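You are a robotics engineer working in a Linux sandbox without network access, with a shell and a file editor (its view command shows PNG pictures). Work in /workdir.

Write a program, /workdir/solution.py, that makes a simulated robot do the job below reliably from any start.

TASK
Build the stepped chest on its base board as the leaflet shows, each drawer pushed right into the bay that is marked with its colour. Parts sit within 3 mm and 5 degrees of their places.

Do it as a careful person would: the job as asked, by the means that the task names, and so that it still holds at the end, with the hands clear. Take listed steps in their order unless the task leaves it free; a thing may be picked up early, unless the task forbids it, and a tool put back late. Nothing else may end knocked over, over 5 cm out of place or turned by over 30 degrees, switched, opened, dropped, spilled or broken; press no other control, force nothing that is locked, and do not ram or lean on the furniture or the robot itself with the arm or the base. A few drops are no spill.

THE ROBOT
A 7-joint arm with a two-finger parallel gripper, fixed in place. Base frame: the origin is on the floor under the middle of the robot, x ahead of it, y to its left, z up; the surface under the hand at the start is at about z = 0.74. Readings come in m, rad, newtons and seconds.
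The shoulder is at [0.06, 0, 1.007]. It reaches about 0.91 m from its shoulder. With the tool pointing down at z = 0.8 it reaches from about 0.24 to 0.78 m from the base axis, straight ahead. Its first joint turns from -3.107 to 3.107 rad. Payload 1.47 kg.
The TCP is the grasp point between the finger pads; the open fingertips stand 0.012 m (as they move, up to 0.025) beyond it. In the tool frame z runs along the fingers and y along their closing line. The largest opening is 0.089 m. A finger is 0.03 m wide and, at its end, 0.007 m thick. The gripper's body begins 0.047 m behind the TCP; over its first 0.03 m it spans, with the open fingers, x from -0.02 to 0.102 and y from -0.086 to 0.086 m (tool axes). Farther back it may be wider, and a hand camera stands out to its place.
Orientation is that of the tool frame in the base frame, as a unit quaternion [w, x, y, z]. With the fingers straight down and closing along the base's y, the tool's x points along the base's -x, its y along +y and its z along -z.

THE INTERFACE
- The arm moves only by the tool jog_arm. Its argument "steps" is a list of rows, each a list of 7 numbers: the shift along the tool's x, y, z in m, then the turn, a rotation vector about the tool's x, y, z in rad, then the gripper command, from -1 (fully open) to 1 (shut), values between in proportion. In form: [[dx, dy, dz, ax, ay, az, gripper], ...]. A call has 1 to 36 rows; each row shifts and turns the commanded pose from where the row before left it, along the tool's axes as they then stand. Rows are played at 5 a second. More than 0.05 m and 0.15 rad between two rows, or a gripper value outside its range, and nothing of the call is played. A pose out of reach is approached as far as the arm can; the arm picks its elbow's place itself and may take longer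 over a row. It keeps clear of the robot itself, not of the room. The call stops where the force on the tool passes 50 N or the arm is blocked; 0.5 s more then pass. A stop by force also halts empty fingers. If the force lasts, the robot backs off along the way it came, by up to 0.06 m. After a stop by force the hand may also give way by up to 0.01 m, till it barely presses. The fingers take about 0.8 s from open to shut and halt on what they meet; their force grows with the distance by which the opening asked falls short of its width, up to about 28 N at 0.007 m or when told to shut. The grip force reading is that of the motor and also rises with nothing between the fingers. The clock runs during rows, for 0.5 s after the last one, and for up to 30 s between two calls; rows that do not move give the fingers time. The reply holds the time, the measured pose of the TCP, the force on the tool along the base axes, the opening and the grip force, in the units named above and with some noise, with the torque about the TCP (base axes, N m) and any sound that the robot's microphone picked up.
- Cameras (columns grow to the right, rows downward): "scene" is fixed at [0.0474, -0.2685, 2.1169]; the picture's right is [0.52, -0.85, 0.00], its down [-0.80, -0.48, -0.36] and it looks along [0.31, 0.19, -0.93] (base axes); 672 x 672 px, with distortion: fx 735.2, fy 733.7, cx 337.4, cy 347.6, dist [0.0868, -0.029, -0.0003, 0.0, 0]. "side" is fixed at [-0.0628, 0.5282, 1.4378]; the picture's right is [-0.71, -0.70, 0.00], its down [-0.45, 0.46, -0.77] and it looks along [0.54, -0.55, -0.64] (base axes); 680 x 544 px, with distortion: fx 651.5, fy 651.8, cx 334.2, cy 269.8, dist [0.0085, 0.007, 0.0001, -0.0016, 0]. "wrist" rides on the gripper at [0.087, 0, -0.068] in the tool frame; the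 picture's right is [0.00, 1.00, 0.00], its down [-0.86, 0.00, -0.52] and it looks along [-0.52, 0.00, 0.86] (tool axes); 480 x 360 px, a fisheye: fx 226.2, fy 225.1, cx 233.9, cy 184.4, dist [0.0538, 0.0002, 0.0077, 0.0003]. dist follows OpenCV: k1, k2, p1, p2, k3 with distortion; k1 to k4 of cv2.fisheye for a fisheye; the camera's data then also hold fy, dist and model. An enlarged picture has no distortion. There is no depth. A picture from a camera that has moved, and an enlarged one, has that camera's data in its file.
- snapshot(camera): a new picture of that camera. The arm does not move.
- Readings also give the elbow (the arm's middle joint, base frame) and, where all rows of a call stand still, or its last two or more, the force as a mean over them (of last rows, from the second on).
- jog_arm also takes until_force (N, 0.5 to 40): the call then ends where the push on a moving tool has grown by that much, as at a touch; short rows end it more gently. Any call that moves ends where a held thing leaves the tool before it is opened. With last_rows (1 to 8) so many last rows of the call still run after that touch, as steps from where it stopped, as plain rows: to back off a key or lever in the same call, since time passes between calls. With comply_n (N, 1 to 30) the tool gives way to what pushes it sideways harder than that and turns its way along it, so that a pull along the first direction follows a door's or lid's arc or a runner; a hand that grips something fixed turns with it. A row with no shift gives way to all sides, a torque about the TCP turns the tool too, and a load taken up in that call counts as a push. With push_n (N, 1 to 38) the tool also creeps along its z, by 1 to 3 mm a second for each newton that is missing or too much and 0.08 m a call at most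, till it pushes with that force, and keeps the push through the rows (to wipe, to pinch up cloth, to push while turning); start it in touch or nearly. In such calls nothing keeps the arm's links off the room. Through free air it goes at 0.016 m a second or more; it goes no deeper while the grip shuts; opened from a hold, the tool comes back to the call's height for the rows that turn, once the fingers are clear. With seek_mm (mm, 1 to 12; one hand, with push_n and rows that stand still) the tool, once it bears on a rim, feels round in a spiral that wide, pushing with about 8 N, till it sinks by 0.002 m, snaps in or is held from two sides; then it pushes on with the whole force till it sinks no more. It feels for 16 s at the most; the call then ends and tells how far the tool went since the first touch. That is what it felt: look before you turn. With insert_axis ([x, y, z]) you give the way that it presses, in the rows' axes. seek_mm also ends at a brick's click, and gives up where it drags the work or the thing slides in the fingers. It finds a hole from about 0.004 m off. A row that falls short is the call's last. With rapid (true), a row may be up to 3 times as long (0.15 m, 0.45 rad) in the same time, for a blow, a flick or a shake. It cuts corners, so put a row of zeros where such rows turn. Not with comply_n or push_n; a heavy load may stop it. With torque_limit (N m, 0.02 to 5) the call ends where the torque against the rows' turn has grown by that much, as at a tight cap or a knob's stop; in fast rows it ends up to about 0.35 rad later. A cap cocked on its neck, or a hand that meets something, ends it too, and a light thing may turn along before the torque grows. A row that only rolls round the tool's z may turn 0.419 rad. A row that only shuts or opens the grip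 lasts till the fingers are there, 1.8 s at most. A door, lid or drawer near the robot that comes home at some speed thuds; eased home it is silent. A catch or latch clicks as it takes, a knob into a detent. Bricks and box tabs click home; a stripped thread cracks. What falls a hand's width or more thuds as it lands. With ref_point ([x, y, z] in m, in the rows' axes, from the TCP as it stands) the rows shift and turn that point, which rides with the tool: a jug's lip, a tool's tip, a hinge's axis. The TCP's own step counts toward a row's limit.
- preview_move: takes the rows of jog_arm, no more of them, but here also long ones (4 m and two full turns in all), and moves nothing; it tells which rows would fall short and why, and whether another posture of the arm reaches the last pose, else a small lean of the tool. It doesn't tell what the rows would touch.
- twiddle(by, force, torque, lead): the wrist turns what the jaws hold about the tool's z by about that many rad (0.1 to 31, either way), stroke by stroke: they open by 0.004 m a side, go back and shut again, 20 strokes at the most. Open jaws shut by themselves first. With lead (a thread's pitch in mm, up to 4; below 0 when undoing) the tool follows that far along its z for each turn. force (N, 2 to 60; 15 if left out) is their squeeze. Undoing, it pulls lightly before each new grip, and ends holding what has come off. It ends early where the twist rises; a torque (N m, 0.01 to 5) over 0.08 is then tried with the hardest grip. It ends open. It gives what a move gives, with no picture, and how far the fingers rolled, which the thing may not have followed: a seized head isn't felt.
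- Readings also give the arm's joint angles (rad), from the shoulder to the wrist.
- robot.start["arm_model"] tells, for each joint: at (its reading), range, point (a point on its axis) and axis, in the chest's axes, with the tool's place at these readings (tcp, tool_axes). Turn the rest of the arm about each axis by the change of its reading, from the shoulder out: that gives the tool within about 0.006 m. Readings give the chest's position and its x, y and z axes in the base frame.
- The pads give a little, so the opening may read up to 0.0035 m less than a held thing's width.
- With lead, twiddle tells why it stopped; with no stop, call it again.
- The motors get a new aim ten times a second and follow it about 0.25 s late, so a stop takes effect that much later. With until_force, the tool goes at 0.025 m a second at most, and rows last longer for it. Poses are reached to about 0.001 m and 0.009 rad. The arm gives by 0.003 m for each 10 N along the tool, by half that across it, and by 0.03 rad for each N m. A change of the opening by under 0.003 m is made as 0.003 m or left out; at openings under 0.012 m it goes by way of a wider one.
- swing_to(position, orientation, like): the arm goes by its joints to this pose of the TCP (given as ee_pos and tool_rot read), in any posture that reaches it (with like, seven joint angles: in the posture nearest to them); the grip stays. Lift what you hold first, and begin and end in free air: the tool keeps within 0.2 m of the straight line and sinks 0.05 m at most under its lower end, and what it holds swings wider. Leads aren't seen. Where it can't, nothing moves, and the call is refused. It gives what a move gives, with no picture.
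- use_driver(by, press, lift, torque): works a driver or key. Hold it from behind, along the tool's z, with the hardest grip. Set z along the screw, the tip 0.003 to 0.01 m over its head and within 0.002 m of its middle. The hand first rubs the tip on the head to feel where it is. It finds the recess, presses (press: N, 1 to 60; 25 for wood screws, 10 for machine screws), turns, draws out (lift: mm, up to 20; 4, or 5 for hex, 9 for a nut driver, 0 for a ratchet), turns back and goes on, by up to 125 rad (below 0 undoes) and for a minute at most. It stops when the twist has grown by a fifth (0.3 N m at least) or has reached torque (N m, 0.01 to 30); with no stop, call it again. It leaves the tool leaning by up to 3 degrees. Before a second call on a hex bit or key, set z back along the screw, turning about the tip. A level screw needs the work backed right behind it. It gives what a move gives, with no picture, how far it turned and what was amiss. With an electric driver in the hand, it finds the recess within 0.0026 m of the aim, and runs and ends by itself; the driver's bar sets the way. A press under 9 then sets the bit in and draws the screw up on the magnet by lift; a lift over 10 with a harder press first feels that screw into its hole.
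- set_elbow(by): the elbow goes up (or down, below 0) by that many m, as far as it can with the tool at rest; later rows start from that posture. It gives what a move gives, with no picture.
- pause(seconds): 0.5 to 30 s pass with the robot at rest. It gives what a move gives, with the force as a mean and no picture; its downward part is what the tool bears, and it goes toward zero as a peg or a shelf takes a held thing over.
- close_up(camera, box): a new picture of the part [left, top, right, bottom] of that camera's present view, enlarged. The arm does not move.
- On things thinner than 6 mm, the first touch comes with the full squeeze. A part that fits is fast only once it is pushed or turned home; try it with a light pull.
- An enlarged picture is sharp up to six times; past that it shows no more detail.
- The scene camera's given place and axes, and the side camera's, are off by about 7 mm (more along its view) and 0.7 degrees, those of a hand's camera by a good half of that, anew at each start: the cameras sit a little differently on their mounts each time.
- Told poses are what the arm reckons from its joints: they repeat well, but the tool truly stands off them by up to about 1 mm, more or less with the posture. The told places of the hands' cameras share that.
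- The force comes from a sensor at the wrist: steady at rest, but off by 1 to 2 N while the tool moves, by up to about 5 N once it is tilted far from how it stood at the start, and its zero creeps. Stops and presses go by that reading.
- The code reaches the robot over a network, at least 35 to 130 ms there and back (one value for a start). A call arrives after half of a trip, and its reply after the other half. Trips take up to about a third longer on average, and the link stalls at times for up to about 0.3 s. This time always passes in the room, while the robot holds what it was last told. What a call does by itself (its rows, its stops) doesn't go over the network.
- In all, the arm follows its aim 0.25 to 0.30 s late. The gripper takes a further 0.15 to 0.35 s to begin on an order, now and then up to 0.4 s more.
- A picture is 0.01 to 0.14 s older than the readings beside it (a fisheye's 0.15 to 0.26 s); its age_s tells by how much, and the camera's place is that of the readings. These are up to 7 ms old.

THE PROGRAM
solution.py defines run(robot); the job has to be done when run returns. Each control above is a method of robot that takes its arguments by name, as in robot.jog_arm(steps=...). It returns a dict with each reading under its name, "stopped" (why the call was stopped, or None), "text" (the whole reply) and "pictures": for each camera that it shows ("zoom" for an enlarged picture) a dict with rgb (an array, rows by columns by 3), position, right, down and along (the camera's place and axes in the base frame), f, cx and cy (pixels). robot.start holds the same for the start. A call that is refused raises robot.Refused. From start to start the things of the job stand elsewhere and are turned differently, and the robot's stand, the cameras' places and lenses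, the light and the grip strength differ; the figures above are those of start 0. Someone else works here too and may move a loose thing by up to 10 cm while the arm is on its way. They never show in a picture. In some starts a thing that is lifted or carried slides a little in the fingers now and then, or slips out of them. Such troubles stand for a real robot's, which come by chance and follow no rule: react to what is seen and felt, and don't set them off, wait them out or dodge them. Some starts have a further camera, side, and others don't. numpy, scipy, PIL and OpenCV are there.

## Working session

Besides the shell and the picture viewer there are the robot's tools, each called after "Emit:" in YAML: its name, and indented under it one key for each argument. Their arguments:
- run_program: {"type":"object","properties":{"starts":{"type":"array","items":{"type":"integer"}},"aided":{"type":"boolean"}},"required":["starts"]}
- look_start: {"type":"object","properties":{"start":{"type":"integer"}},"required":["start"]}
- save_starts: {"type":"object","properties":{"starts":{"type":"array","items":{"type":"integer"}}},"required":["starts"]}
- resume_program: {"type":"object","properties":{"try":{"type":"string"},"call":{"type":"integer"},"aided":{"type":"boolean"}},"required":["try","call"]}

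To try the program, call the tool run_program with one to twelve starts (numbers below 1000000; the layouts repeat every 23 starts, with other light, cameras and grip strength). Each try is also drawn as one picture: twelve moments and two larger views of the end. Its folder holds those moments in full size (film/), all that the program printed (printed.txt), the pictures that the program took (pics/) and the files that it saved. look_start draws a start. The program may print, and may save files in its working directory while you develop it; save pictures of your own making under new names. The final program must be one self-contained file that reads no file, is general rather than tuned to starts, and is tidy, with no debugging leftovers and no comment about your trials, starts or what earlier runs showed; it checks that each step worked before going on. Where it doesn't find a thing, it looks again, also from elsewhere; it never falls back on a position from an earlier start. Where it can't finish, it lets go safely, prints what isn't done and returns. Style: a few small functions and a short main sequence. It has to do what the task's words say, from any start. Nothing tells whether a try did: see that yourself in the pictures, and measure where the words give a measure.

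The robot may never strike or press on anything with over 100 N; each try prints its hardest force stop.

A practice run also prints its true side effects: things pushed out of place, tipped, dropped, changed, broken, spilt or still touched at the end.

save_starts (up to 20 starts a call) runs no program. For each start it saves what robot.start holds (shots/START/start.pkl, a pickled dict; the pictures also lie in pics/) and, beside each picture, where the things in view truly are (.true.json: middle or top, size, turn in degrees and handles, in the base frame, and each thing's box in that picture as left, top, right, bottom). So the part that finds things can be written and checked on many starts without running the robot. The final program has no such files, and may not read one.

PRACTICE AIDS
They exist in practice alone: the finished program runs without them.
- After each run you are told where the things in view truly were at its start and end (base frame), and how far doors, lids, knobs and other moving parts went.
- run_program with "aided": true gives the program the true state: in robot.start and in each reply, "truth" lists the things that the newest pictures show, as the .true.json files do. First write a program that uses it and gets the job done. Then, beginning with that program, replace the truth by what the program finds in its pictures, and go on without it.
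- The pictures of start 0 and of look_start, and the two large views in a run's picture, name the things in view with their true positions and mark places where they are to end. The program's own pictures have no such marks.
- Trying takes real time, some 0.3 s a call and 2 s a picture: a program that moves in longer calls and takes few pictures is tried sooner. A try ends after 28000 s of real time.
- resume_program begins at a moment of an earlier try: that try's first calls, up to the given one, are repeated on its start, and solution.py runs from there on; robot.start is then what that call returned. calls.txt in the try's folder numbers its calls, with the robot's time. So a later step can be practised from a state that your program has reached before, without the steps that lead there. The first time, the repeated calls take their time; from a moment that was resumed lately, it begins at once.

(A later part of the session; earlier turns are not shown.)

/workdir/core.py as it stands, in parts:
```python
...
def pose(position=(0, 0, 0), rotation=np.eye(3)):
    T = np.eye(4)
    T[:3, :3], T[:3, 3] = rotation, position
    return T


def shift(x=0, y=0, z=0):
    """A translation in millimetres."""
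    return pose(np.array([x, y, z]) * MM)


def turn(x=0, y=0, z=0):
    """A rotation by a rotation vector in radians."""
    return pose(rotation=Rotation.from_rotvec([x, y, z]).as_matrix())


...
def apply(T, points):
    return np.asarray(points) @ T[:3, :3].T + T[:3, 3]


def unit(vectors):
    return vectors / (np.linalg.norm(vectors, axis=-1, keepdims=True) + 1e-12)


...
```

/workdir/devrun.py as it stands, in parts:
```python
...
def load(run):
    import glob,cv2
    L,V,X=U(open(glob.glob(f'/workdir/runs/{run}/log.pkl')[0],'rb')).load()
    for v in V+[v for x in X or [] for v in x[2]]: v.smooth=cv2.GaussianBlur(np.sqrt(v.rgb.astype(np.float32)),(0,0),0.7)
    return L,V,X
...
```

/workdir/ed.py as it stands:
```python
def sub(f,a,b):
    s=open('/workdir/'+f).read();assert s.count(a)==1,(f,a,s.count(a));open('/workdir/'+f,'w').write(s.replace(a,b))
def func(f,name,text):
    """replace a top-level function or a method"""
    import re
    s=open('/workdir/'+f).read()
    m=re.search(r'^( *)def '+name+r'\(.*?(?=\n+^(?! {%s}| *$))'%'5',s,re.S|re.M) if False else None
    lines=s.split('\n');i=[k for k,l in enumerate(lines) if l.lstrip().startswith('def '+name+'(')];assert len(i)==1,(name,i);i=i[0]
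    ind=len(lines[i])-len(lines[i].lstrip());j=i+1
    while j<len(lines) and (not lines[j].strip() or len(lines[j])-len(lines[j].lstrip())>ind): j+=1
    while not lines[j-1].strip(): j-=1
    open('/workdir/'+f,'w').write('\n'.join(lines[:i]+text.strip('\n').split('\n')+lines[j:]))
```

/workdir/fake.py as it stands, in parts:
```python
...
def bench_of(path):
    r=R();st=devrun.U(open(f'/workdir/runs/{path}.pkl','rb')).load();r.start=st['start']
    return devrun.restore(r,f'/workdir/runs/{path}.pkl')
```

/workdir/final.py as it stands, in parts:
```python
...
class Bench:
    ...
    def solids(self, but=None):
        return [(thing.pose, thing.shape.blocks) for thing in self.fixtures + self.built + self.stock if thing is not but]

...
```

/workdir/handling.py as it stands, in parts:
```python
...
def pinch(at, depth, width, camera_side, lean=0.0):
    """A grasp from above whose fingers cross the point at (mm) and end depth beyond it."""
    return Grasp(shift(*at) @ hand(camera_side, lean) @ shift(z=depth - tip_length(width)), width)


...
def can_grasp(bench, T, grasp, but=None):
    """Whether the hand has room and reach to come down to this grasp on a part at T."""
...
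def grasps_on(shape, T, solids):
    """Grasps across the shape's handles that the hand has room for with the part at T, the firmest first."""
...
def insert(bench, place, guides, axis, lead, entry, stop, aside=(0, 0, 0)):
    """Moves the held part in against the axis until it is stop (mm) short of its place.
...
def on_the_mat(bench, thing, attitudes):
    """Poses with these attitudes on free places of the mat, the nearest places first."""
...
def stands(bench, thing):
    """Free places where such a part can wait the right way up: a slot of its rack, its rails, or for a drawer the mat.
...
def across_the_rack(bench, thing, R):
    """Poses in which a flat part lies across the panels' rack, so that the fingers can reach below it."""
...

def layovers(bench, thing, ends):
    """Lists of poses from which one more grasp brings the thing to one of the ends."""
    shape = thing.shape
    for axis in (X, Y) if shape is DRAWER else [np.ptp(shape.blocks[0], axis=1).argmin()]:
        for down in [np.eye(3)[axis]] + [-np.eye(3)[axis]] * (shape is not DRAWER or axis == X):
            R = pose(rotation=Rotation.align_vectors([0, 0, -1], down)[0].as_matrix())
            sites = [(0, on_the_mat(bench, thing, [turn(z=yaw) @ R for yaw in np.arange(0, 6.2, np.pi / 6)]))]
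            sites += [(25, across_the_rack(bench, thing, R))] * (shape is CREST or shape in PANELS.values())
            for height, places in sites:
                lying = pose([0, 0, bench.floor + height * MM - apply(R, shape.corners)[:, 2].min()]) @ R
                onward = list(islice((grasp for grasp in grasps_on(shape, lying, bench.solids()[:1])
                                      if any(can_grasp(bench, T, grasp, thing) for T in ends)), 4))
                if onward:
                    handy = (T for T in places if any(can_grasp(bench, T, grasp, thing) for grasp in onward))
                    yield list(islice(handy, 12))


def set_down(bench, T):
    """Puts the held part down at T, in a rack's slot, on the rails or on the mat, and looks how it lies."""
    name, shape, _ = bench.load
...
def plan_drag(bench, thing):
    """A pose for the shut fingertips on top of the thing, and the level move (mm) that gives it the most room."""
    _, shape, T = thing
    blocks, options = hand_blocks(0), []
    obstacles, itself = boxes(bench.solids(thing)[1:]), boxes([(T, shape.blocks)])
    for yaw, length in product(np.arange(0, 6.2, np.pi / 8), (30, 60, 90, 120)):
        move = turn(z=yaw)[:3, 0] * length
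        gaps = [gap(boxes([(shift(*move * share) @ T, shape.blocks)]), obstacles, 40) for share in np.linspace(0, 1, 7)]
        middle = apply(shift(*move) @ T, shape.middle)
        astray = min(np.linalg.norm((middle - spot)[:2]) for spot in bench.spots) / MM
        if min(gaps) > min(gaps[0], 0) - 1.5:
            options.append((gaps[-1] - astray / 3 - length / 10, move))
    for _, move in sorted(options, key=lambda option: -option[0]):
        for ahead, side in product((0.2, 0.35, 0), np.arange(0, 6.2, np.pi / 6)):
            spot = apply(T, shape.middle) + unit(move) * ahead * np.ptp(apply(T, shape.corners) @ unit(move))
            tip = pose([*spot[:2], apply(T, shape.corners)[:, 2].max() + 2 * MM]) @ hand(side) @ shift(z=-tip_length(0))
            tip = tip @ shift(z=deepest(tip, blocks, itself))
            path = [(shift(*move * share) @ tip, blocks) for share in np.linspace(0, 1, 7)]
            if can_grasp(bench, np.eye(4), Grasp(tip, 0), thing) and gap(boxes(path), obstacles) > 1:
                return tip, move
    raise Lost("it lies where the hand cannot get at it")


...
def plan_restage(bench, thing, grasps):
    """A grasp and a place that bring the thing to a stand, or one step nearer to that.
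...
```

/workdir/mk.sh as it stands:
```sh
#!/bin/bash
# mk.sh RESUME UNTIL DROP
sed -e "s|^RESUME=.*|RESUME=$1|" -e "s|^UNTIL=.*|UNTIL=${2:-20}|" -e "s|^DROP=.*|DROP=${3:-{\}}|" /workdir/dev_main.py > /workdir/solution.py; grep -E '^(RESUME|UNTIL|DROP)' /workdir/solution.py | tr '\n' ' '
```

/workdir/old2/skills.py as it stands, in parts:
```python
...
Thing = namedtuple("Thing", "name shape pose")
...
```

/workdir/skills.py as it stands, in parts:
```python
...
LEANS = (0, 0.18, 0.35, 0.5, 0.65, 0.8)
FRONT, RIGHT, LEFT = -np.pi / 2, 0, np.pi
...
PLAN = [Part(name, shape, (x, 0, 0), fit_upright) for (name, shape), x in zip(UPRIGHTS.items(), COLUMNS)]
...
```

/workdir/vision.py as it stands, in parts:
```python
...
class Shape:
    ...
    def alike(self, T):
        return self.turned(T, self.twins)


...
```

```bash
cd /workdir && sed -n 1,125p vision.py; cat runs/056_start45/dbg.txt | cut -c1-400 | head -30
```

```text
from core import *


# ---------------------------------------------------------------- shapes (mm; x right, y to the back, z up)

def ring(x0, x1, y0, y1, z):
    corners = [(x0, y0, z), (x1, y0, z), (x1, y1, z), (x0, y1, z)]
    return [(corners[k], corners[(k + 1) % 4]) for k in range(4)]


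def posts(xs, ys, z0, z1):
    return [((x, y, z0), (x, y, z1)) for x in xs for y in ys]


def along_y(xs, y0, y1, zs):
    return [((x, y0, z), (x, y1, z)) for x in xs for z in zs]


def along_x(x0, x1, ys, zs):
    return [((x0, y, z), (x1, y, z)) for y in ys for z in zs]


class Shape:
    """edges: what is fitted to pictures; blocks: what hides and obstructs; plan: the light and dark patches seen
    from above, at plan_z; rest: its height over the mat where it is kept; twins: the axes about which half a turn
    changes nothing; handles: each block and axis across which the fingers can hold it."""

    def __init__(self, edges, blocks, plan=(), plan_z=0, rest=0, twins=(), handles=()):
        self.edges = np.array(edges, float).reshape(-1, 2, 3) * MM
        self.blocks = np.array(blocks, float).reshape(-1, 3, 2) * MM
        self.plan, self.plan_z, self.rest, self.twins, self.handles = plan, plan_z, rest, twins, handles
        self.size = self.blocks[..., 1].max(0) / MM
        self.corners = box_corners(np.c_[self.blocks[..., 0].min(0), self.blocks[..., 1].max(0)])
        self.middle, extent = self.corners.mean(0), np.ptp(self.corners, axis=0)
        self.core = (self.middle[:, None] + np.outer(np.maximum(extent / 2 - 12.5 * MM, MM), (-1, 1)))[None]

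    def turned(self, T, axes):
        """The pose T, and T after half a turn about each of these axes through the middle."""
        return [T] + [T @ pose(self.middle) @ turn(*np.eye(3)[axis] * np.pi) @ pose(-self.middle) for axis in axes]

    def alike(self, T):
        return self.turned(T, self.twins)


X, Y, Z = range(3)
COLUMNS = (-85.5, -28.5, 28.5, 85.5)
BAYS = (-57, 0, 57)
FLOORS = (0, 44.3, 88.3)
ROOFS = (126, 82, 38)
BASE_HEIGHT = 18
MARKS = [(x - 18.9, x + 6.9, -62, -50.1) for x in BAYS]


def base_board():
    holes = [(x - 4.8, x + 4.8, y - 10.3, y + 10.3) for x in COLUMNS for y in (-22, 22)]
    outline = (-107.9, 107.9, -65.9, 53.9)
    edges = [edge for box in holes + MARKS + [outline] for edge in ring(*box, 0)]
    return Shape(edges, [(*outline, -BASE_HEIGHT, 0)], [(*outline, 1)] + [(*box, -1) for box in holes + MARKS],
                 rest=BASE_HEIGHT)


def upright(height, sides, ledge):
    """sides: for each face with a panel groove (-1 left, 1 right) the heights of its shelf grooves."""
    edges = along_y((-4.3, 4.3), -45, 34, [height]) + along_x(-4.2, 4.2, (-45, 45), [height])
    edges += along_y((-4.3, 4.3), 40, 45, [height]) + posts((-4.3, 4.3), (-45, 45), 0, height)
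    edges += along_x(-4.5, 4.5, [-45], [0])
    for side, grooves in sides.items():
        edges += along_y([1.7 * side], 35, 39.6, [height]) + along_x(1.7 * side, 4.2 * side, (35, 39.6), [height])
        edges += along_y([4.5 * side], -45, 34, [z + rise for z in grooves for rise in (0, 6.6)])
        edges += along_x(1.5 * side, 4.5 * side, [-45], [z + rise for z in grooves for rise in (0, 6.6)])
        edges += posts([4.5 * side], (35, 39.6), 0, height)
    ledge_heights = (height - 44, height - 50) if ledge else ()
    edges += along_y([8.5], -35, 34, ledge_heights) + along_x(4.5, 8.5, [-35], ledge_heights)
    edges += along_x(-2.6, 2.6, (-15, 15), [height])
    for y0, y1 in ((-45, -32), (-12, 12), (32, 45)):
        edges += along_y((-4.5, 4.5), y0, y1, [0])
    edges += posts((-4.5, 4.5), (-32, -12, 12, 32), -9, 0) + posts((-2.6, 2.6), (-15, 15), height, height + 5)
    edges += along_y((-3, 3), -29, -15, [-12]) + along_y((-3, 3), 15, 29, [-12])
    edges += along_y((-1.5, 1.5), -13, 13, [height + 7.5])
    blocks = [(-4.4, 4.4, -45, 45, 0, height), (-2.7, 2.7, -15, 15, height, height + 7.5)]
    blocks += [(-4.4, 4.4, y - 10, y + 10, -12, 0) for y in (-22, 22)]
    blocks += [(4.5, 8.5, -35, 34, height - 50, height - 44)] * ledge
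    return Shape(edges, blocks, rest=18.3, handles=((0, X), (0, Z), (1, Y), (2, Y), (3, Y)))


def back_panel(height, rest):
    low, high = 2.8, height - 2.8
    edges = ring(-25.4, 25.4, -1.2, 1.2, height) + ring(-25.4, 25.4, -1.2, 1.2, 0)
    edges += posts((-26.2, 26.2), (-2, 2), low, high) + along_x(-26.2, 26.2, (-2, 2), (low, high))
    edges += [((26.2 * x, 2 * y, start), (25.4 * x, 1.2 * y, end))
              for x in (-1, 1) for y in (-1, 1) for start, end in ((low, 0), (high, height))]
    blocks = [(-26.2, 26.2, -2, 2, low, high), (-25.8, 25.8, -1.6, 1.6, 0, height)]
    return Shape(edges, blocks, rest=rest, twins=(X, Y, Z), handles=((0, X), (0, Y), (1, Z)))


def crest_strip():
    arch = [(-30, 0), (-30, 13), (-20, 20), (-7, 23), (7, 23), (20, 20), (30, 13), (30, 0)]
    edges = [((a[0], y, a[1]), (b[0], y, b[1])) for a, b in zip(arch, arch[1:]) for y in (-3, 3)]
    edges += along_y((-30, 30), -3, 3, (0, 13)) + along_y((-20, 20), -3, 3, [20])
    edges += along_x(-30, -15, (-3, 3), [0]) + along_x(15, 30, (-3, 3), [0])
    edges += posts((-15, 15), (-3, 3), -5, 0) + along_x(-13.7, 13.7, (-1.8, 1.8), [-7.5])
    blocks = [(-30, 30, -3, 3, 0, 13), (-20, 20, -3, 3, 0, 20), (-7, 7, -3, 3, -7.5, 23), (-15, 15, -3, 3, -7.5, 0)]
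    blocks += [(-x, x, -3, 3, 0, z) for x, z in ((27.5, 15.5), (25, 17.2), (22.5, 19), (16, 21.3), (11.5, 22.4))]
    return Shape(edges, blocks, rest=22, twins=(Z,), handles=((0, X), (1, Y), (2, Z), (3, X)))


def top_board(half, slots, twin):
    outline = (-half, half, -46.9, 46.9)
    edges = [edge for box in [outline] + slots for z in (8, 0) for edge in ring(*box, z)]
    return Shape(edges, [(*outline, 0, 8)], [(*outline, 1)] + [(*box, -1) for box in slots], 8, 20.3,
                 twins=(twin,), handles=((0, X), (0, Z)))


def shelf_board():
    edges = along_y((-26.4, 26.4), -35.5, 35.5, (6, 0)) + along_x(-25, 25, (-39.5, 39.5), (4.8, 1.2))
    blocks = [(-26.4, 26.4, -35.5, 35.5, 0, 6), (-25.2, 25.2, -39.5, 39.5, 1.2, 4.8)]
    return Shape(edges, blocks, [(-26.4, 26.4, -39, 39, 1)], 6, 20.4, (X, Y, Z), ((0, X), (1, Y), (0, Z)))


def drawer_box():
    edges = ring(-23.3, 23.3, 0, 5.8, 36.9) + posts((-23.3, 23.3), (0, 5.8), 0, 36.9) + along_x(-23.3, 23.3, (0, 5.8), [0])
    edges += along_y((-23.3, 23.3, -19.5, 19.5), 7, 72, [31]) + along_y((-23.3, 23.3), 7, 72, [0])
    edges += along_x(-19.5, 19.5, [72.8], [31]) + along_x(-20, 20, [78.3], (2, 29.3))
    edges += posts((-21.3, 21.3), [78.3], 2, 29.3)
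    blocks = [(-23.3, 23.3, 0, 5.8, 0, 36.9), (-23.3, 23.3, 0, 75, 0, 31), (-21.3, 21.3, 0, 78.3, 2, 29.3),
wide t 0.75 0.93 narrow 0.83 0.97 narrow 0.82 1.00 shelf  0.91 1.00 shelf  0.90 1.00 shelf  0.89 1.00   rack 0.90 0.93 0.85 0.95  rack 0.89 0.80 0.57 0.79  lacks [] spots 30
cp0@46
tall end  0.79 c14h0 held 0.86 held 0.81 ok 0.94 1.3  cp1@67 v17
tall inne 0.76 c15h0 
!! tall inner upright: DROPPED @79 w0.0 [-76.  92. 169.] hunt1 0.66 exam 0.61 0.43 0.54 0.61 0.78 0.61 [-103.  212.   27.] [0.0, 1.0, 0.0] flat 0.76 exam 0.29 0.27 0.21 0.27 0.27 0.27 [-161.  210.   58.] [-0.02, -0.01, 1.0] hunt2 0.88 exam 0.80 0.56 0.46 0.51 0.79 0.79 [-99. 213.  27.] [-0.0, -1.0, -0.0] flat 0.82 
  drag [-23. -55.   0.] 
!! tall inner upright: it had to be drawn into the open @165 w0.0 [-14. 177.  76.] hunt3 0.88 exam 0.84 0.56 0.45 0.53 0.84 0.84 [-99. 213.  27.] [-0.0, -1.0, -0.0] flat 0.85 
  drag [-23. -55.   0.] 
!! tall inner upright: it had to be drawn into the open @206 w0.0 [-12. 178.  73.] hunt4 0.86 exam 0.86 0.57 0.46 0.53 0.86 0.85 [-99. 213.  27.] [-0.0, -1.0, -0.0] flat 0.85 
  drag [-23. -55.   0.] 
!! tall inner upright: it had to be drawn into the open @245 w0.0 [-15. 178.  75.] hunt5 0.89 exam 0.75 0.58 0.47 0.53 0.74 0.74 [-99. 213.  27.] [-0.0, -1.0, 0.0] flat 0.74 hunt6 0.89 exam 0.90 0.59 0.46 0.53 0.90 0.90 [-99. 213.  27.] [0.0, -1.0, -0.0] flat 0.90 
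  drag [-23. -55.   0.] 
!! tall inner upright: it had to be drawn into the open @314 w0.0 [-15. 177.  76.] hunt7 0.89 exam 0.84 0.59 0.49 0.54 0.84 0.84 [-99. 213.  27.] [-0.0, -1.0, 0.0] flat 0.86 
  drag [-23. -55.   0.] 
!! tall inner upright: it had to be drawn into the open @353 w0.0 [-14. 179.  78.] hunt8 0.90 exam 0.87 0.57 0.47 0.50 0.87 0.87 [-99. 213.  27.] [0.0, -1.0, -0.0] flat 0.88 
  drag [-23. -55.   0.] 
!! tall inner upright: it had to be drawn into the open @392 w0.0 [-14. 178.  78.] hunt9 0.92 exam 0.86 0.57 0.50 0.54 0.86 0.85 [-99. 213.  26.] [-0.0, -1.0, 0.0] flat 0.80 
  drag [-23. -55.   0.] 
!! tall inner upright: it had to be drawn into the open @431 w0.0 [-14. 178.  81.] hunt10 0.90 exam 0.78 0.60 0.44 0.54 0.79 0.78 [-99. 213.  27.] [-0.0, -1.0, 0.0] flat 0.79 
  drag [-23. -55.   0.] 
!! tall inner upright: it had to be drawn into the open @470 w0.0 [-14. 179.  83.] hunt11 0.87 exam 0.83 0.57 0.47 0.56 0.84 0.83 [-99. 213.  27.] [0.0, -1.0, -0.0] flat 0.82 
  drag [-23. -55.   0.] 
!! tall inner upright: it had to be drawn into the open @509 w0.0 [-14. 178.  84.] hunt12 0.91 exam 0.85 0.57 0.47 0.55 0.85 0.85 [-99. 213.  27.] [0.0, -1.0, -0.0] flat 0.83 
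  drag [-21. -21.   0.] 
!! tall inner upright: it had to be drawn into the open @548 w0.0 [-59. 174. 107.] hunt13 0.73 exam 0.90 0.58 0.46 0.57 0.90 0.70 [-99. 213.  27.] [-0.0, -1.0, -0.0] flat 0.90 
  drag [-21. -21.   0.] 
!! tall inner upright: it had to be drawn into the open @587 w0.0 [-59. 173. 110.] TROUBLE it had to be drawn into the open
cpx@ 587
cpu 784
```

View /workdir/runs/056_start45/film.png

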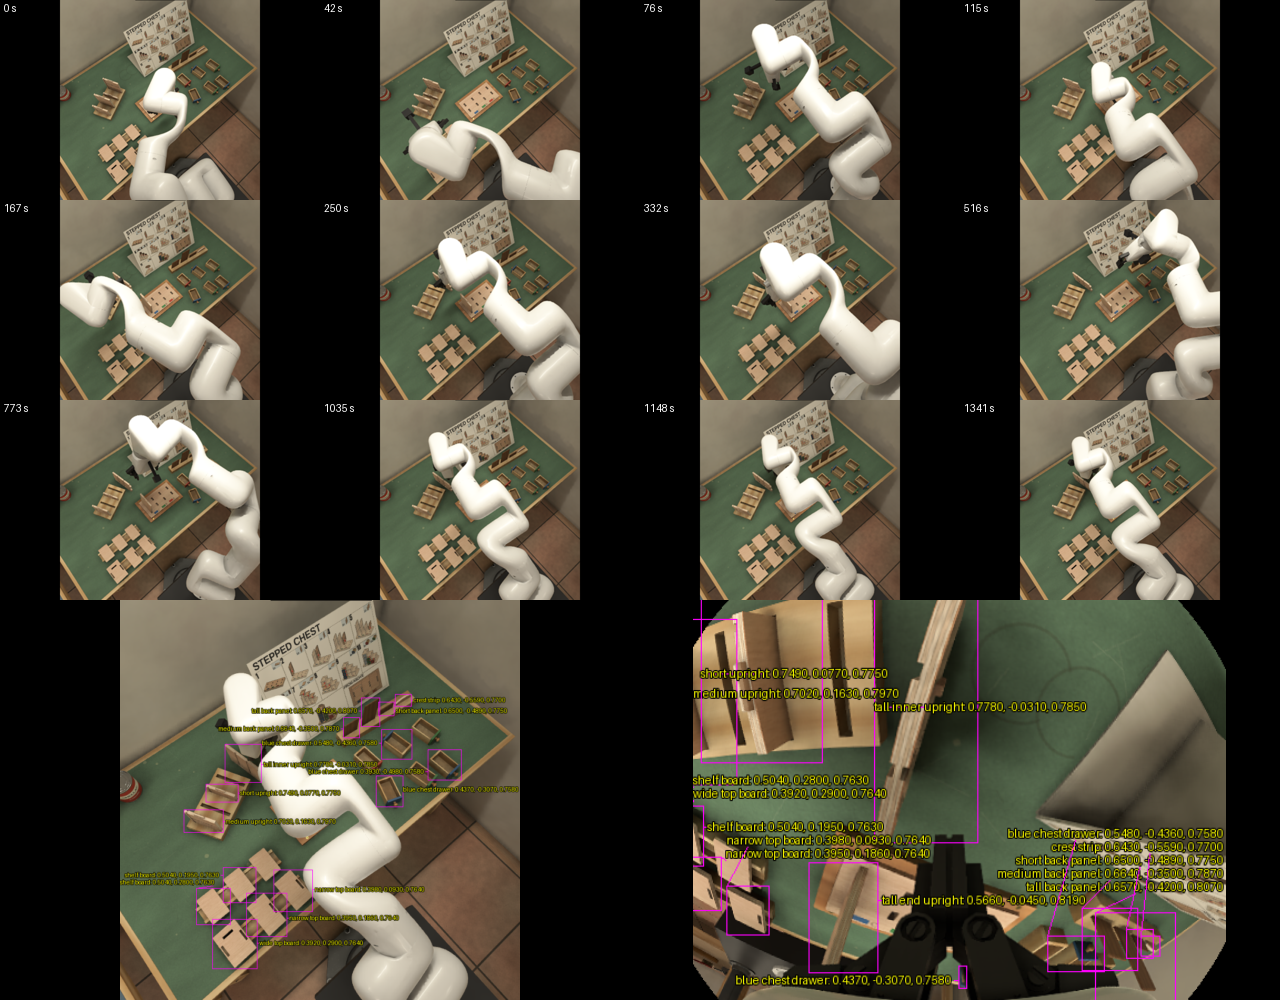

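```bash
cd /workdir && cat fake.py && cat > t71.py <<'EOF'
from t68 import *
b=bench_of('056_start45/cpx')
T=b.chest@shift(-99,213,27)
import pickle,devrun
L,V,X_=devrun.load('056_start45')
e=[l for l in L if l['who']=='laid_flat'][-1]
th=Thing('tall inner upright',PLAN[1].shape,e['T']);b.stock.insert(0,th)
print(th.pose.round(2))
part=PLAN[1];top = part.shape.size[Z] - 7.5
grasps=[pinch((0, -45 * lean, top), 18 - 6 * lean, 9, FRONT, lean) for lean in LEANS]
ends = list(islice((T for T in stands(b, th) if any(can_grasp(b, P, g, th) for g in grasps for P in th.shape.alike(T))), 10))
H=grasps_on(th.shape,th.pose,b.solids(th))
print(len(ends),len(H))
for h in H:
    a=can_grasp(b,th.pose,h,th);c=[int(can_grasp(b,T,h,th)) for T in ends]
    if any(c) or a: print(round(h.width),(h.pose[:3,3]*1e3).round(),h.pose[:3,2].round(2),h.pose[:3,0].round(1),a,c) if any(c) else None
print(sum(can_grasp(b,th.pose,h,th) for h in H))
EOF
OMP_NUM_THREADS=1 python3 t71.py | head -50
```

```text
import pickle,devrun
from skills import *
class R:
    Refused=Exception;n=0
def bench_of(path):
    r=R();st=devrun.U(open(f'/workdir/runs/{path}.pkl','rb')).load();r.start=st['start']
    return devrun.restore(r,f'/workdir/runs/{path}.pkl')
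[[ 0.2 -0.   1.   0.7]
 [-1.   0.   0.2 -0. ]
 [-0.  -1.   0.   0.8]
 [ 0.   0.   0.   1. ]]
9 484
9 [  0. -51.  58.] [ 0.   0.9 -0.4] [0.  0.4 0.9] False [1, 0, 1, 0, 1, 0, 0, 0, 0]
9 [  0. -52.  45.] [ 0.   0.9 -0.4] [0.  0.4 0.9] False [1, 0, 1, 0, 1, 0, 0, 0, 0]
9 [  0. -54.  70.] [ 0.   0.8 -0.6] [ 0.  -0.6 -0.8] False [1, 0, 1, 0, 1, 0, 1, 0, 0]
9 [  0. -54.  70.] [ 0.   0.8 -0.6] [0.  0.6 0.8] False [1, 0, 1, 0, 1, 0, 1, 0, 0]
9 [  0. -54.  54.] [ 0.   0.8 -0.6] [0.  0.6 0.8] False [1, 0, 1, 0, 1, 0, 1, 0, 0]
9 [  0. -54.  54.] [ 0.   0.8 -0.6] [ 0.  -0.6 -0.8] False [1, 0, 1, 0, 1, 0, 1, 0, 0]
9 [  0. -52.  32.] [ 0.   0.9 -0.4] [0.  0.4 0.9] False [1, 0, 1, 0, 1, 0, 0, 0, 0]
9 [  0. -54.  39.] [ 0.   0.8 -0.6] [0.  0.6 0.8] False [1, 0, 1, 0, 1, 0, 0, 0, 0]
9 [  0. -52. 111.] [ 0.   0.9 -0.4] [ 0.  -0.4 -0.9] False [1, 0, 1, 0, 1, 0, 1, 0, 0]
9 [  0. -52. 111.] [ 0.   0.9 -0.4] [0.  0.4 0.9] False [1, 0, 1, 0, 1, 0, 1, 0, 0]
9 [  0. -55. 100.] [ 0.   0.9 -0.4] [ 0.  -0.4 -0.9] False [1, 0, 1, 0, 1, 0, 1, 0, 0]
9 [  0. -55. 100.] [ 0.   0.9 -0.4] [0.  0.4 0.9] False [1, 0, 1, 0, 1, 0, 1, 0, 0]
9 [  0. -54. 100.] [ 0.   0.8 -0.6] [0.  0.6 0.8] False [1, 0, 1, 0, 1, 0, 1, 0, 0]
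9 [  0. -54. 100.] [ 0.   0.8 -0.6] [ 0.  -0.6 -0.8] False [1, 0, 1, 0, 1, 0, 1, 0, 0]
9 [  0. -55.  67.] [ 0.   0.7 -0.7] [ 0.  -0.7 -0.7] False [1, 0, 1, 0, 1, 0, 1, 0, 0]
9 [  0. -55.  67.] [ 0.   0.7 -0.7] [0.  0.7 0.7] False [1, 0, 1, 0, 1, 0, 1, 0, 0]
9 [  0. -60.  88.] [ 0.   0.9 -0.4] [0.  0.4 0.9] False [1, 0, 1, 0, 1, 0, 0, 0, 0]
9 [  0. -60.  88.] [ 0.   0.9 -0.4] [ 0.  -0.4 -0.9] False [1, 0, 1, 0, 1, 0, 0, 0, 0]
9 [  0.  -4. 132.] [ 0.   0.4 -0.9] [ 0.  -0.9 -0.4] False [1, 1, 1, 1, 1, 1, 1, 0, 1]
9 [  0. -48. 123.] [ 0.   0.9 -0.4] [ 0.  -0.4 -0.9] False [1, 0, 1, 0, 1, 0, 1, 0, 0]
9 [  0. -48. 123.] [ 0.   0.9 -0.4] [0.  0.4 0.9] False [1, 0, 1, 0, 1, 0, 1, 0, 0]
9 [  0.   7. 132.] [ 0.   0.4 -0.9] [ 0.  -0.9 -0.4] False [1, 1, 1, 1, 1, 1, 1, 0, 1]
9 [  0. -16. 133.] [ 0.   0.4 -0.9] [ 0.  -0.9 -0.4] False [1, 1, 1, 1, 1, 1, 1, 0, 1]
9 [  0. -56.  50.] [ 0.   0.7 -0.7] [ 0.  -0.7 -0.7] False [1, 0, 1, 0, 1, 0, 1, 0, 0]
9 [  0. -54. 115.] [ 0.   0.8 -0.6] [ 0.  -0.6 -0.8] False [1, 0, 1, 0, 1, 0, 1, 0, 0]
9 [  0. -54. 115.] [ 0.   0.8 -0.6] [0.  0.6 0.8] False [1, 0, 1, 0, 1, 0, 1, 0, 1]
9 [  0.  -5. 135.] [ 0.   0.5 -0.8] [ 0.  -0.8 -0.5] False [1, 1, 1, 1, 1, 1, 1, 0, 1]
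9 [  0. -47. 126.] [ 0.   0.8 -0.6] [0.  0.6 0.8] False [1, 0, 1, 0, 1, 0, 1, 0, 1]
9 [  0. -47. 126.] [ 0.   0.8 -0.6] [ 0.  -0.6 -0.8] False [1, 0, 1, 0, 1, 0, 1, 0, 0]
9 [  0.  10. 135.] [ 0.   0.5 -0.8] [ 0.  -0.8 -0.5] False [1, 1, 1, 1, 1, 1, 1, 0, 1]
9 [  0.  19. 132.] [ 0.   0.4 -0.9] [ 0.  -0.9 -0.4] False [1, 1, 1, 1, 1, 1, 1, 0, 1]
9 [  0. -18. 135.] [ 0.   0.5 -0.8] [ 0.  -0.8 -0.5] False [1, 1, 1, 1, 1, 0, 1, 0, 1]
9 [  0. -27. 133.] [ 0.   0.4 -0.9] [ 0.  -0.9 -0.4] False [1, 1, 1, 1, 1, 1, 1, 0, 1]
9 [  0. -19. 135.] [ 0.   0.5 -0.8] [0.  0.8 0.5] False [1, 1, 1, 1, 1, 0, 1, 0, 1]
9 [  0. -38. 131.] [ 0.   0.4 -0.9] [0.  0.9 0.4] False [1, 1, 1, 1, 1, 1, 1, 0, 1]
9 [  0. -38. 131.] [ 0.   0.4 -0.9] [ 0.  -0.9 -0.4] False [1, 1, 1, 1, 1, 1, 1, 0, 1]
9 [  0. -32. 135.] [ 0.   0.5 -0.8] [0.  0.8 0.5] False [1, 1, 1, 0, 1, 0, 1, 0, 1]
9 [  0. -32. 135.] [ 0.   0.5 -0.8] [ 0.  -0.8 -0.5] False [1, 1, 1, 0, 1, 0, 1, 0, 1]
9 [  0. -56. 103.] [ 0.   0.7 -0.7] [ 0.  -0.7 -0.7] False [1, 0, 1, 0, 1, 0, 1, 0, 0]
9 [  0. -56. 103.] [ 0.   0.7 -0.7] [0.  0.7 0.7] False [1, 0, 1, 0, 1, 0, 1, 0, 1]
9 [  0. -46. 128.] [ 0.   0.7 -0.7] [ 0.  -0.7 -0.7] False [1, 0, 1, 0, 1, 0, 1, 0, 0]
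9 [  0. -46. 128.] [ 0.   0.7 -0.7] [0.  0.7 0.7] False [1, 0, 1, 0, 1, 0, 1, 0, 1]
9 [  0. -58.  52.] [ 0.   0.7 -0.7] [0.  0.7 0.7] False [1, 0, 1, 0, 1, 0, 1, 0, 0]
9 [  0. -43. 129.] [ 0.   0.5 -0.8] [0.  0.8 0.5] False [1, 0, 1, 0, 1, 0, 1, 0, 1]
9 [  0. -43. 129.] [ 0.   0.5 -0.8] [ 0.  -0.8 -0.5] False [1, 0, 1, 0, 1, 0, 1, 0, 1]Traceback (most recent call last):
  File "/workdir/t71.py", line 16, in <module>
    if any(c) or a: print(round(h.width),(h.pose[:3,3]*1e3).round(),h.pose[:3,2].round(2),h.pose[:3,0].round(1),a,c) if any(c) else None
                    ~~~~~^^^^^^^^^^^^^^^^^^^^^^^^^^^^^^^^^^^^^^^^^^^^^^^^^^^^^^^^^^^^^^^^^^^^^^^^^^^^^^^^^^^^^^^^^^^
BrokenPipeError: [Errno 32] Broken pipe
```

```bash
cd /workdir && cat > e1.py <<'EOF'
from ed import *
func('handling.py','layovers','''def layovers(bench, thing, ends):
    """Lists of poses from which one more grasp brings the thing to one of the ends: on a broad side, or else
    on the side that it lies on now."""
    shape, sides = thing.shape, np.r_[np.eye(3), -np.eye(3)]
    thin = np.ptp(shape.blocks[0], axis=1).argmin()
    broad = [X, X + 3, Y] if shape is DRAWER else [thin, thin + 3]
    for side in dict.fromkeys(broad + [(sides @ thing.pose[2, :3]).argmin()]):
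        R = pose(rotation=Rotation.align_vectors([0, 0, -1], sides[side])[0].as_matrix())
        sites = [(0, on_the_mat(bench, thing, [turn(z=yaw) @ R for yaw in np.arange(0, 6.2, np.pi / 6)]))]
        if side in broad and (shape is CREST or shape in PANELS.values()):
            sites.append((25, across_the_rack(bench, thing, R)))
        for height, places in sites:
            lying = pose([0, 0, bench.floor + height * MM - apply(R, shape.corners)[:, 2].min()]) @ R
            onward = list(islice((grasp for grasp in grasps_on(shape, lying, bench.solids()[:1])
                                  if any(can_grasp(bench, T, grasp, thing) for T in ends)), 4))
            if onward:
                handy = (T for T in places if any(can_grasp(bench, T, grasp, thing) for grasp in onward))
                yield list(islice(handy, 12))
''')
sub('handling.py','''            spot = apply(T, shape.middle) + unit(move) * ahead * np.ptp(apply(T, shape.corners) @ unit(move))
''','''            spot = shape.middle + unit(move) @ T[:3, :3] * ahead * np.ptp(apply(T, shape.corners) @ unit(move))
            spot = apply(T, np.clip(spot, *(shape.blocks[0] + [2 * MM, -2 * MM]).T))
''')
EOF
python3 e1.py; cat >> t71.py <<'EOF'
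EOF
sed -i '/^for h in H/,$d' t71.py; cat >> t71.py <<'EOF'
t=time.process_time();h,T=plan_restage(b,th,grasps);print(h,T,time.process_time()-t)
th2=th._replace(pose=T);b.stock[0]=th2;print(plan_restage(b,th2,grasps))
EOF
OMP_NUM_THREADS=1 python3 t71.py
```

```text
[[ 0.2 -0.   1.   0.7]
 [-1.   0.   0.2 -0. ]
 [-0.  -1.   0.   0.8]
 [ 0.   0.   0.   1. ]]
9 484
Grasp(pose=array([[ 0.,  1.,  0.,  0.],
       [ 0.,  0.,  1., -0.],
       [ 1.,  0., -0.,  0.],
       [ 0.,  0.,  0.,  1.]]), width=np.float64(8.8)) [[-0.5 -0.  -0.9  0.4]
 [ 0.9 -0.  -0.5 -0.2]
 [ 0.  -1.   0.   0.8]
 [ 0.   0.   0.   1. ]] 55.572202218
(Grasp(pose=array([[ 0. ,  1. ,  0. ,  0. ],
       [ 0.4,  0. ,  0.9, -0.1],
       [ 0.9,  0. , -0.4,  0.1],
       [ 0. ,  0. ,  0. ,  1. ]]), width=np.float64(8.8)), array([[ 0. ,  1. ,  0. ,  0.6],
       [-1. ,  0. ,  0. , -0.1],
       [ 0. ,  0. ,  1. ,  0.8],
       [ 0. ,  0. ,  0. ,  1. ]]))
```

```bash
cd /workdir && ./mk.sh None 7 '{1:0.5,4:0.5,5:0.7,6:0.3}'
```

```text
RESUME=None UNTIL=7 DROP={1:0.5,4:0.5,5:0.7,6:0.3} 
```

Emit:
run_program:
  starts: [45,41,43,44]

```text
start 45: the program ran to its end; ended at 856 s after 498 calls; force stops 0; side effects: none; picture: runs/057_start45/film.png
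truly, at the start (base frame, m): tall end upright middle [0.725, 0.121, 0.819], turned -61.0 degrees; tall inner upright middle [0.774, 0.032, 0.819], turned -61.0 degrees; medium upright middle [0.702, 0.163, 0.797], turned -61.0 degrees; short upright middle [0.749, 0.077, 0.775], turned -61.0 degrees; tall back panel middle [0.657, -0.42, 0.807], turned -96.0 degrees; medium back panel middle [0.664, -0.35, 0.787], turned -96.0 degrees; short back panel middle [0.65, -0.489, 0.775], turned -96.0 degrees; wide top board middle [0.392, 0.29, 0.764], turned -88.0 degrees; narrow top board middle [0.395, 0.186, 0.764], turned -88.0 degrees; narrow top board middle [0.398, 0.093, 0.764], turned -88.0 degrees; crest strip middle [0.643, -0.559, 0.77], turned -96.0 degrees; blue chest drawer middle [0.548, -0.436, 0.758], turned 98.0 degrees; shelf board middle [0.504, 0.28, 0.763], turned -90.0 degrees; blue chest drawer middle [0.437, -0.307, 0.758], turned -109.0 degrees; shelf board middle [0.504, 0.195, 0.763], turned -90.0 degrees; blue chest drawer middle [0.393, -0.498, 0.758], turned -86.0 degrees
truly, at the end (base frame, m): tall end upright middle [0.565, -0.045, 0.819], turned -90.0 degrees; tall inner upright middle [0.564, -0.104, 0.819], turned -90.0 degrees; medium upright middle [0.564, -0.16, 0.797], turned -90.0 degrees; short upright middle [0.564, -0.216, 0.775], turned -90.0 degrees; tall back panel middle [0.602, -0.073, 0.821], turned 89.0 degrees; medium back panel middle [0.601, -0.13, 0.799], turned 90.0 degrees; short back panel middle [0.601, -0.187, 0.777], turned 90.0 degrees; wide top board middle [0.392, 0.29, 0.764], turned -88.0 degrees; narrow top board middle [0.395, 0.186, 0.764], turned -88.0 degrees; narrow top board middle [0.398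, 0.093, 0.764], turned -88.0 degrees; crest strip middle [0.642, -0.558, 0.77], turned -96.0 degrees; blue chest drawer middle [0.548, -0.436, 0.758], turned 98.0 degrees; shelf board middle [0.504, 0.28, 0.763], turned -90.0 degrees; blue chest drawer middle [0.437, -0.307, 0.758], turned -109.0 degrees; shelf board middle [0.504, 0.195, 0.763], turned -90.0 degrees; blue chest drawer middle [0.393, -0.498, 0.758], turned -86.0 degrees
built 7 | tall inner upright: DROPPED @83 w | medium back panel: it slipped out of the fingers @264  | medium back panel: DROPPED @309  [] cpu 146

start 41: the program ran to its end; ended at 746 s after 409 calls; force stops 0; side effects: chest back is still touched; chest upright is still touched; picture: runs/057_start41/film.png
truly, at the start (base frame, m): tall end upright middle [0.725, 0.239, 0.819], turned -78.0 degrees; tall inner upright middle [0.746, 0.14, 0.819], turned -78.0 degrees; medium upright middle [0.715, 0.286, 0.797], turned -78.0 degrees; short upright middle [0.735, 0.191, 0.775], turned -78.0 degrees; tall back panel middle [0.674, -0.286, 0.807], turned -86.0 degrees; medium back panel middle [0.669, -0.216, 0.787], turned -86.0 degrees; short back panel middle [0.679, -0.355, 0.775], turned -86.0 degrees; wide top board middle [0.405, 0.311, 0.764], turned -90.0 degrees; narrow top board middle [0.405, 0.208, 0.764], turned -90.0 degrees; narrow top board middle [0.405, 0.115, 0.764], turned -90.0 degrees; crest strip middle [0.685, -0.425, 0.77], turned -86.0 degrees; blue chest drawer middle [0.565, -0.297, 0.758], turned 57.0 degrees; shelf board middle [0.559, 0.335, 0.763], turned -97.0 degrees; blue chest drawer middle [0.426, -0.237, 0.758], turned -96.0 degrees; shelf board middle [0.548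, 0.251, 0.763], turned -97.0 degrees; blue chest drawer middle [0.443, -0.466, 0.758], turned -35.0 degrees
truly, at the end (base frame, m): tall end upright middle [0.564, 0.056, 0.819], turned -90.0 degrees; tall inner upright middle [0.555, -0.002, 0.824], turned -90.0 degrees; medium upright middle [0.564, -0.06, 0.797], turned -90.0 degrees; short upright middle [0.564, -0.116, 0.775], turned -90.0 degrees; tall back panel middle [0.645, -0.288, 0.851], turned 94.0 degrees; medium back panel middle [0.669, -0.216, 0.787], turned -86.0 degrees; short back panel middle [0.68, -0.355, 0.775], turned -86.0 degrees; wide top board middle [0.405, 0.311, 0.764], turned -90.0 degrees; narrow top board middle [0.405, 0.208, 0.764], turned -90.0 degrees; narrow top board middle [0.405, 0.115, 0.764], turned -90.0 degrees; crest strip middle [0.685, -0.425, 0.77], turned -86.0 degrees; blue chest drawer middle [0.565, -0.297, 0.758], turned 57.0 degrees; shelf board middle [0.559, 0.335, 0.763], turned -97.0 degrees; blue chest drawer middle [0.426, -0.237, 0.758], turned -96.0 degrees; shelf board middle [0.548, 0.251, 0.763], turned -97.0 degrees; blue chest drawer middle [0.443, -0.466, 0.758], turned -35.0 degrees
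built 4 | tall inner upright: DROPPED @94 w | short upright: it slipped out of the fingers @179  | tall back panel: DROPPED @244  | tall back panel: the arm did not arrive (stopped in row 5: the arm was blocked (hand on something outside); the commanded pose is now the measured one) @307  | tall back panel: the arm did not arrive (out of reach) @312  | tall back panel: the arm did not arrive (out of reach) @393  | tall back panel: the arm did not arrive (out of reach) @395  | tall back panel: the arm did not arrive (stopped in row 5: the arm was blocked (hand on something outside); the commanded pose is now the measured one) @397  | tall back panel: the arm did not arrive (out of reach) @399  | tall b ['TROUBLE the arm did not arrive (out of reach)'] cpu 146

start 43: the program ran to its end; ended at 1069 s after 640 calls; force stops 0; side effects: none; picture: runs/057_start43/film.png
truly, at the start (base frame, m): tall end upright middle [0.613, 0.32, 0.819], turned -74.0 degrees; tall inner upright middle [0.641, 0.222, 0.819], turned -74.0 degrees; medium upright middle [0.6, 0.366, 0.797], turned -74.0 degrees; short upright middle [0.627, 0.272, 0.775], turned -74.0 degrees; tall back panel middle [0.592, -0.28, 0.807], turned -90.0 degrees; medium back panel middle [0.593, -0.21, 0.787], turned -90.0 degrees; short back panel middle [0.592, -0.35, 0.775], turned -90.0 degrees; wide top board middle [0.323, 0.401, 0.764], turned -82.0 degrees; narrow top board middle [0.338, 0.298, 0.764], turned -82.0 degrees; narrow top board middle [0.351, 0.206, 0.764], turned -82.0 degrees; crest strip middle [0.592, -0.42, 0.77], turned -90.0 degrees; blue chest drawer middle [0.492, -0.291, 0.758], turned -91.0 degrees; shelf board middle [0.453, 0.391, 0.763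], turned -82.0 degrees; blue chest drawer middle [0.368, -0.168, 0.758], turned 146.0 degrees; shelf board middle [0.465, 0.307, 0.763], turned -82.0 degrees; blue chest drawer middle [0.379, -0.353, 0.758], turned -70.0 degrees
truly, at the end (base frame, m): tall end upright middle [0.514, 0.106, 0.819], turned -90.0 degrees; tall inner upright middle [0.743, 0.102, 0.748], turned -42.0 degrees; medium upright middle [0.6, 0.366, 0.797], turned -74.0 degrees; short upright middle [0.627, 0.272, 0.775], turned -74.0 degrees; tall back panel middle [0.592, -0.28, 0.807], turned -90.0 degrees; medium back panel middle [0.593, -0.21, 0.787], turned -90.0 degrees; short back panel middle [0.592, -0.35, 0.775], turned -90.0 degrees; wide top board middle [0.323, 0.401, 0.764], turned -82.0 degrees; narrow top board middle [0.338, 0.298, 0.764], turned -82.0 degrees; narrow top board middle [0.351, 0.206, 0.764], turned -82.0 degrees; crest strip middle [0.592, -0.42, 0.77], turned -90.0 degrees; blue chest drawer middle [0.492, -0.291, 0.758], turned -91.0 degrees; shelf board middle [0.453, 0.391, 0.763], turned -82.0 degrees; blue chest drawer middle [0.368, -0.168, 0.758], turned 146.0 degrees; shelf board middle [0.465, 0.307, 0.763], turned -82.0 degrees; blue chest drawer middle [0.379, -0.353, 0.758], turned -70.0 degrees
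built 1 | tall inner upright: DROPPED @82 w ['TROUBLE the tall inner upright could not be found'] cpu 258

start 44: the program ran to its end; ended at 1005 s after 585 calls; force stops 0; side effects: none; picture: runs/057_start44/film.png
truly, at the start (base frame, m): tall end upright middle [0.695, 0.211, 0.819], turned -80.0 degrees; tall inner upright middle [0.712, 0.111, 0.819], turned -80.0 degrees; medium upright middle [0.687, 0.258, 0.797], turned -80.0 degrees; short upright middle [0.703, 0.162, 0.775], turned -80.0 degrees; tall back panel middle [0.685, -0.293, 0.807], turned -92.0 degrees; medium back panel middle [0.687, -0.223, 0.787], turned -92.0 degrees; short back panel middle [0.683, -0.363, 0.775], turned -92.0 degrees; wide top board middle [0.407, 0.299, 0.764], turned -100.0 degrees; narrow top board middle [0.39, 0.197, 0.764], turned -100.0 degrees; narrow top board middle [0.374, 0.105, 0.764], turned -100.0 degrees; crest strip middle [0.681, -0.433, 0.77], turned -92.0 degrees; blue chest drawer middle [0.576, -0.354, 0.758], turned -92.0 degrees; shelf board middle [0.548, 0.343, 0.763], turned -86.0 degrees; blue chest drawer middle [0.401, -0.194, 0.758], turned -59.0 degrees; shelf board middle [0.554, 0.258, 0.763], turned -86.0 degrees; blue chest drawer middle [0.434, -0.504, 0.758], turned -62.0 degrees
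truly, at the end (base frame, m): tall end upright middle [0.566, 0.006, 0.819], turned -90.0 degrees; tall inner upright middle [0.566, -0.053, 0.819], turned -90.0 degrees; medium upright middle [0.566, -0.11, 0.797], turned -90.0 degrees; short upright middle [0.566, -0.165, 0.775], turned -90.0 degrees; tall back panel middle [0.603, -0.022, 0.821], turned -89.0 degrees; medium back panel middle [0.603, -0.08, 0.799], turned 90.0 degrees; short back panel middle [0.603, -0.137, 0.777], turned -90.0 degrees; wide top board middle [0.407, 0.299, 0.764], turned -100.0 degrees; narrow top board middle [0.39, 0.197, 0.764], turned -100.0 degrees; narrow top board middle [0.374, 0.105, 0.764], turned -100.0 degrees; crest strip middle [0.68, -0.433, 0.77], turned -92.0 degrees; blue chest drawer middle [0.576, -0.354, 0.758], turned -92.0 degrees; shelf board middle [0.548, 0.343, 0.763], turned -86.0 degrees; blue chest drawer middle [0.401, -0.194, 0.758], turned -59.0 degrees; shelf board middle [0.554, 0.258, 0.763], turned -86.0 degrees; blue chest drawer middle [0.434, -0.504, 0.758], turned -62.0 degrees
built 7 | tall inner upright: DROPPED @83 w | medium back panel: it slipped out of the fingers @248  | medium back panel: DROPPED @308  | short back panel: DROPPED @455  [] cpu 144
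```

```bash
cd /workdir; cut -c1-420 runs/057_start41/dbg.txt | sed -n 3,22p; sed -n '/^30[0-9] /p;/^31[0-4] /p' runs/057_start41/trace.txt | cut -c1-230; echo; cut -c1-900 runs/057_start43/dbg.txt | sed -n 4,8p
```

```text
tall end  0.90 c16h0 held 0.93 held 0.92 ok 0.90 1.2  cp1@82 v17
tall inne 0.80 c15h0 
!! tall inner upright: DROPPED @94 w0.0 [-75.  99. 168.] hunt1 0.95 exam 0.84 0.61 0.49 0.48 0.83 0.84 [-73. 110.  54.] [0.0, -0.0, 1.0] flat 0.87 tall inne 0.81 c9h0 held 0.92 held 0.89 ok 0.81 1.1  cp2@147 v28
medium up 0.88 c25h40 held 0.80 held 0.88 ok 0.89 1.2  cp3@168 v33
short upr 0.86 c25h20 
!! short upright: it slipped out of the fingers @179 w4.8 [85.  1. 75.] hunt2 0.94 exam 0.87 0.60 0.59 0.77 0.87 0.87 [87. -2. 29.] [-0.01, 0.0, 1.0] short upr 0.87 c3h0 held 0.89 held 0.94 ok 0.90 1.2  cp4@232 v44
tall back 0.85 c21h60 
!! tall back panel: DROPPED @244 w0.0 [ 60.  84. 220.] hunt3 0.88 exam 0.83 0.83 0.83 0.84 0.49 0.44 [-30.  80.  10.] [-1.0, 0.0, -0.0] flat 0.82 
  restage w4 lean 0.40 1.17 to [256. 109.  49.] [ 0. -0.  1.] @277 tall back 0.88 c23h80 held 0.52 SLID 0.68 g2.4 [  14.5    1.     5.8    6.9 -115.3   15.4] 
    G [0. 0. 0.] held 0.75 left 30.7 [-0. -0.  1.] held 0.62 SLID 0.71 g1.2 [-11.1  -0.3  10.4  -0.1 100.4 -18.5] 
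    G [0. 0. 0.] held 0.65 SLID 0.78 g2.6 [ -0.4  -0.1   5.9   2.6  22.1 -14. ] again held 0.58 SLID 0.58 g1.0 [-20.5   2.1   0.7  14.1 195.7  30.9] SLID 0.83 g1.4 [-60.3   0.5  11.3   1.1 559.7 -11.3] 
!! tall back panel: the arm did not arrive (stopped in row 5: the arm was blocked (hand on something outside); the commanded pose is now the measured one) @307 w4.0 [233.  94. 159.] c12h40 held 0.44 
!! tall back panel: the arm did not arrive (out of reach) @312 w4.0 [148. 155.  52.] c3h20 held 0.60 held 0.67 left 7.7 [-0. -1. -0.] exam 0.21 0.20 0.21 0.20 0.21 0.49 [ 96. 148.  12.] [-1.0, -0.0, -0.1] hunt4 0.95 exam 0.92 0.91 0.92 0.92 0.91 0.42 [ 93. 147.  10.] [-1.0, -0.0, -0.0] flat 0.78 
  restage w4 lean 0.40 1.17 to [256. 109.  49.] [ 0. -0.  1.] @368 tall back 0.85 c23h100longt2 held 0.94 
    G [0. 0. 0.] held 0.86 left 39.5 [ 0.  0. -1.] 
!! tall back panel: the arm did not arrive (out of reach) @393 w4.0 [225.  79. 131.] c3h0 
!! tall back panel: the arm did not arrive (out of reach) @395 w4.0 [224.  78. 133.] c3h0 
!! tall back panel: the arm did not arrive (stopped in row 5: the arm was blocked (hand on something outside); the commanded pose is now the measured one) @397 w4.0 [226.  78. 132.] c3h-0 
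!! tall back panel: the arm did not arrive (out of reach) @399 w4.0 [225.  77. 129.] c3h0 
!! tall back panel: the arm did not arrive (out of reach) @401 w4.0 [225.  78. 131.] c3h0 
302 jog_arm line/line_up/dropping p[ 672.6 -261.1  896.3] q0.77 1.32 -1.31 1.68 0.09 0.62 1.47 w4.0 F[-0.3  0.9  2.6]  
303 jog_arm line/line_up/settle p[ 673.1 -261.4  896.1] q0.76 1.33 -1.31 1.68 0.09 0.62 1.47 w4.0 F[-0.3  0.  -0.2] stopped in row 3: the force on the tool changed by as much as was asked; the commanded pose now lies on the row's 
305 jog_arm line/line_up/dropping p[ 642.3 -263.9  898.8] q0.84 1.30 -1.33 1.83 0.09 0.55 1.46 w4.0 F[-0.1  0.2 -1. ]  
307 jog_arm line/line_up/dropping p[ 658.9 -264.5  917. ] q0.86 1.60 -1.44 1.75 0.04 0.59 1.68 w4.0 F[ 0.   0.2 -1. ] stopped in row 5: the arm was blocked (hand on something outside); the commanded pose is now the measured one 
309 jog_arm insert/carry/dropping p[ 719.8 -180.   810.5] q0.12 1.06 -0.72 1.08 0.66 1.22 0.94 w4.0 F[-0.5 -1.   6.6]  
312 jog_arm line/line_up/dropping p[ 720.9 -179.8  810.2] q0.11 1.06 -0.72 1.06 0.66 1.22 0.95 w4.0 F[-1.   0.8 14.3]  
314 jog_arm insert/carry/dropping p[ 718.9 -180.4  808.4] q0.11 1.06 -0.71 1.07 0.65 1.22 0.95 w4.0 F[-2.   0.8 12.2]  

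tall inne 0.75 c17h20 
!! tall inner upright: DROPPED @82 w0.0 [-84. 128. 188.] hunt1 0.05 hunt2 0.00 hunt3 0.57 hunt4 0.28 hunt5 0.15 exam 0.16 0.21 0.24 0.21 0.22 0.18 [-202.  125.   60.] [-0.03, -0.01, -1.0] hunt6 0.22 exam 0.19 0.21 0.25 0.20 0.20 0.18 [-202.  125.   61.] [-0.03, -0.01, -1.0] hunt7 0.00 hunt8 0.00 hunt9 0.27 hunt10 0.00 hunt11 0.28 hunt12 0.00 hunt13 0.34 hunt14 0.04 hunt15 0.04 hunt16 0.18 hunt17 0.27 hunt18 0.00 hunt19 0.00 hunt20 0.27 hunt21 0.31 exam 0.18 0.23 0.25 0.23 0.19 0.20 [-202.  125.   61.] [-0.03, -0.02, -1.0] hunt22 0.24 exam 0.17 0.22 0.22 0.21 0.19 0.18 [-201.  125.   61.] [-0.0, 0.02, -1.0] hunt23 0.33 hunt24 0.11 hunt25 0.35 hunt26 0.15 hunt27 0.00 hunt28 0.00 hunt29 0.26 hunt30 0.09 hunt31 0.00 hunt32 0.00 hunt33 0.00 TROUBLE the tall inner upright could not be found
cpx@ 640
cpu 258
```

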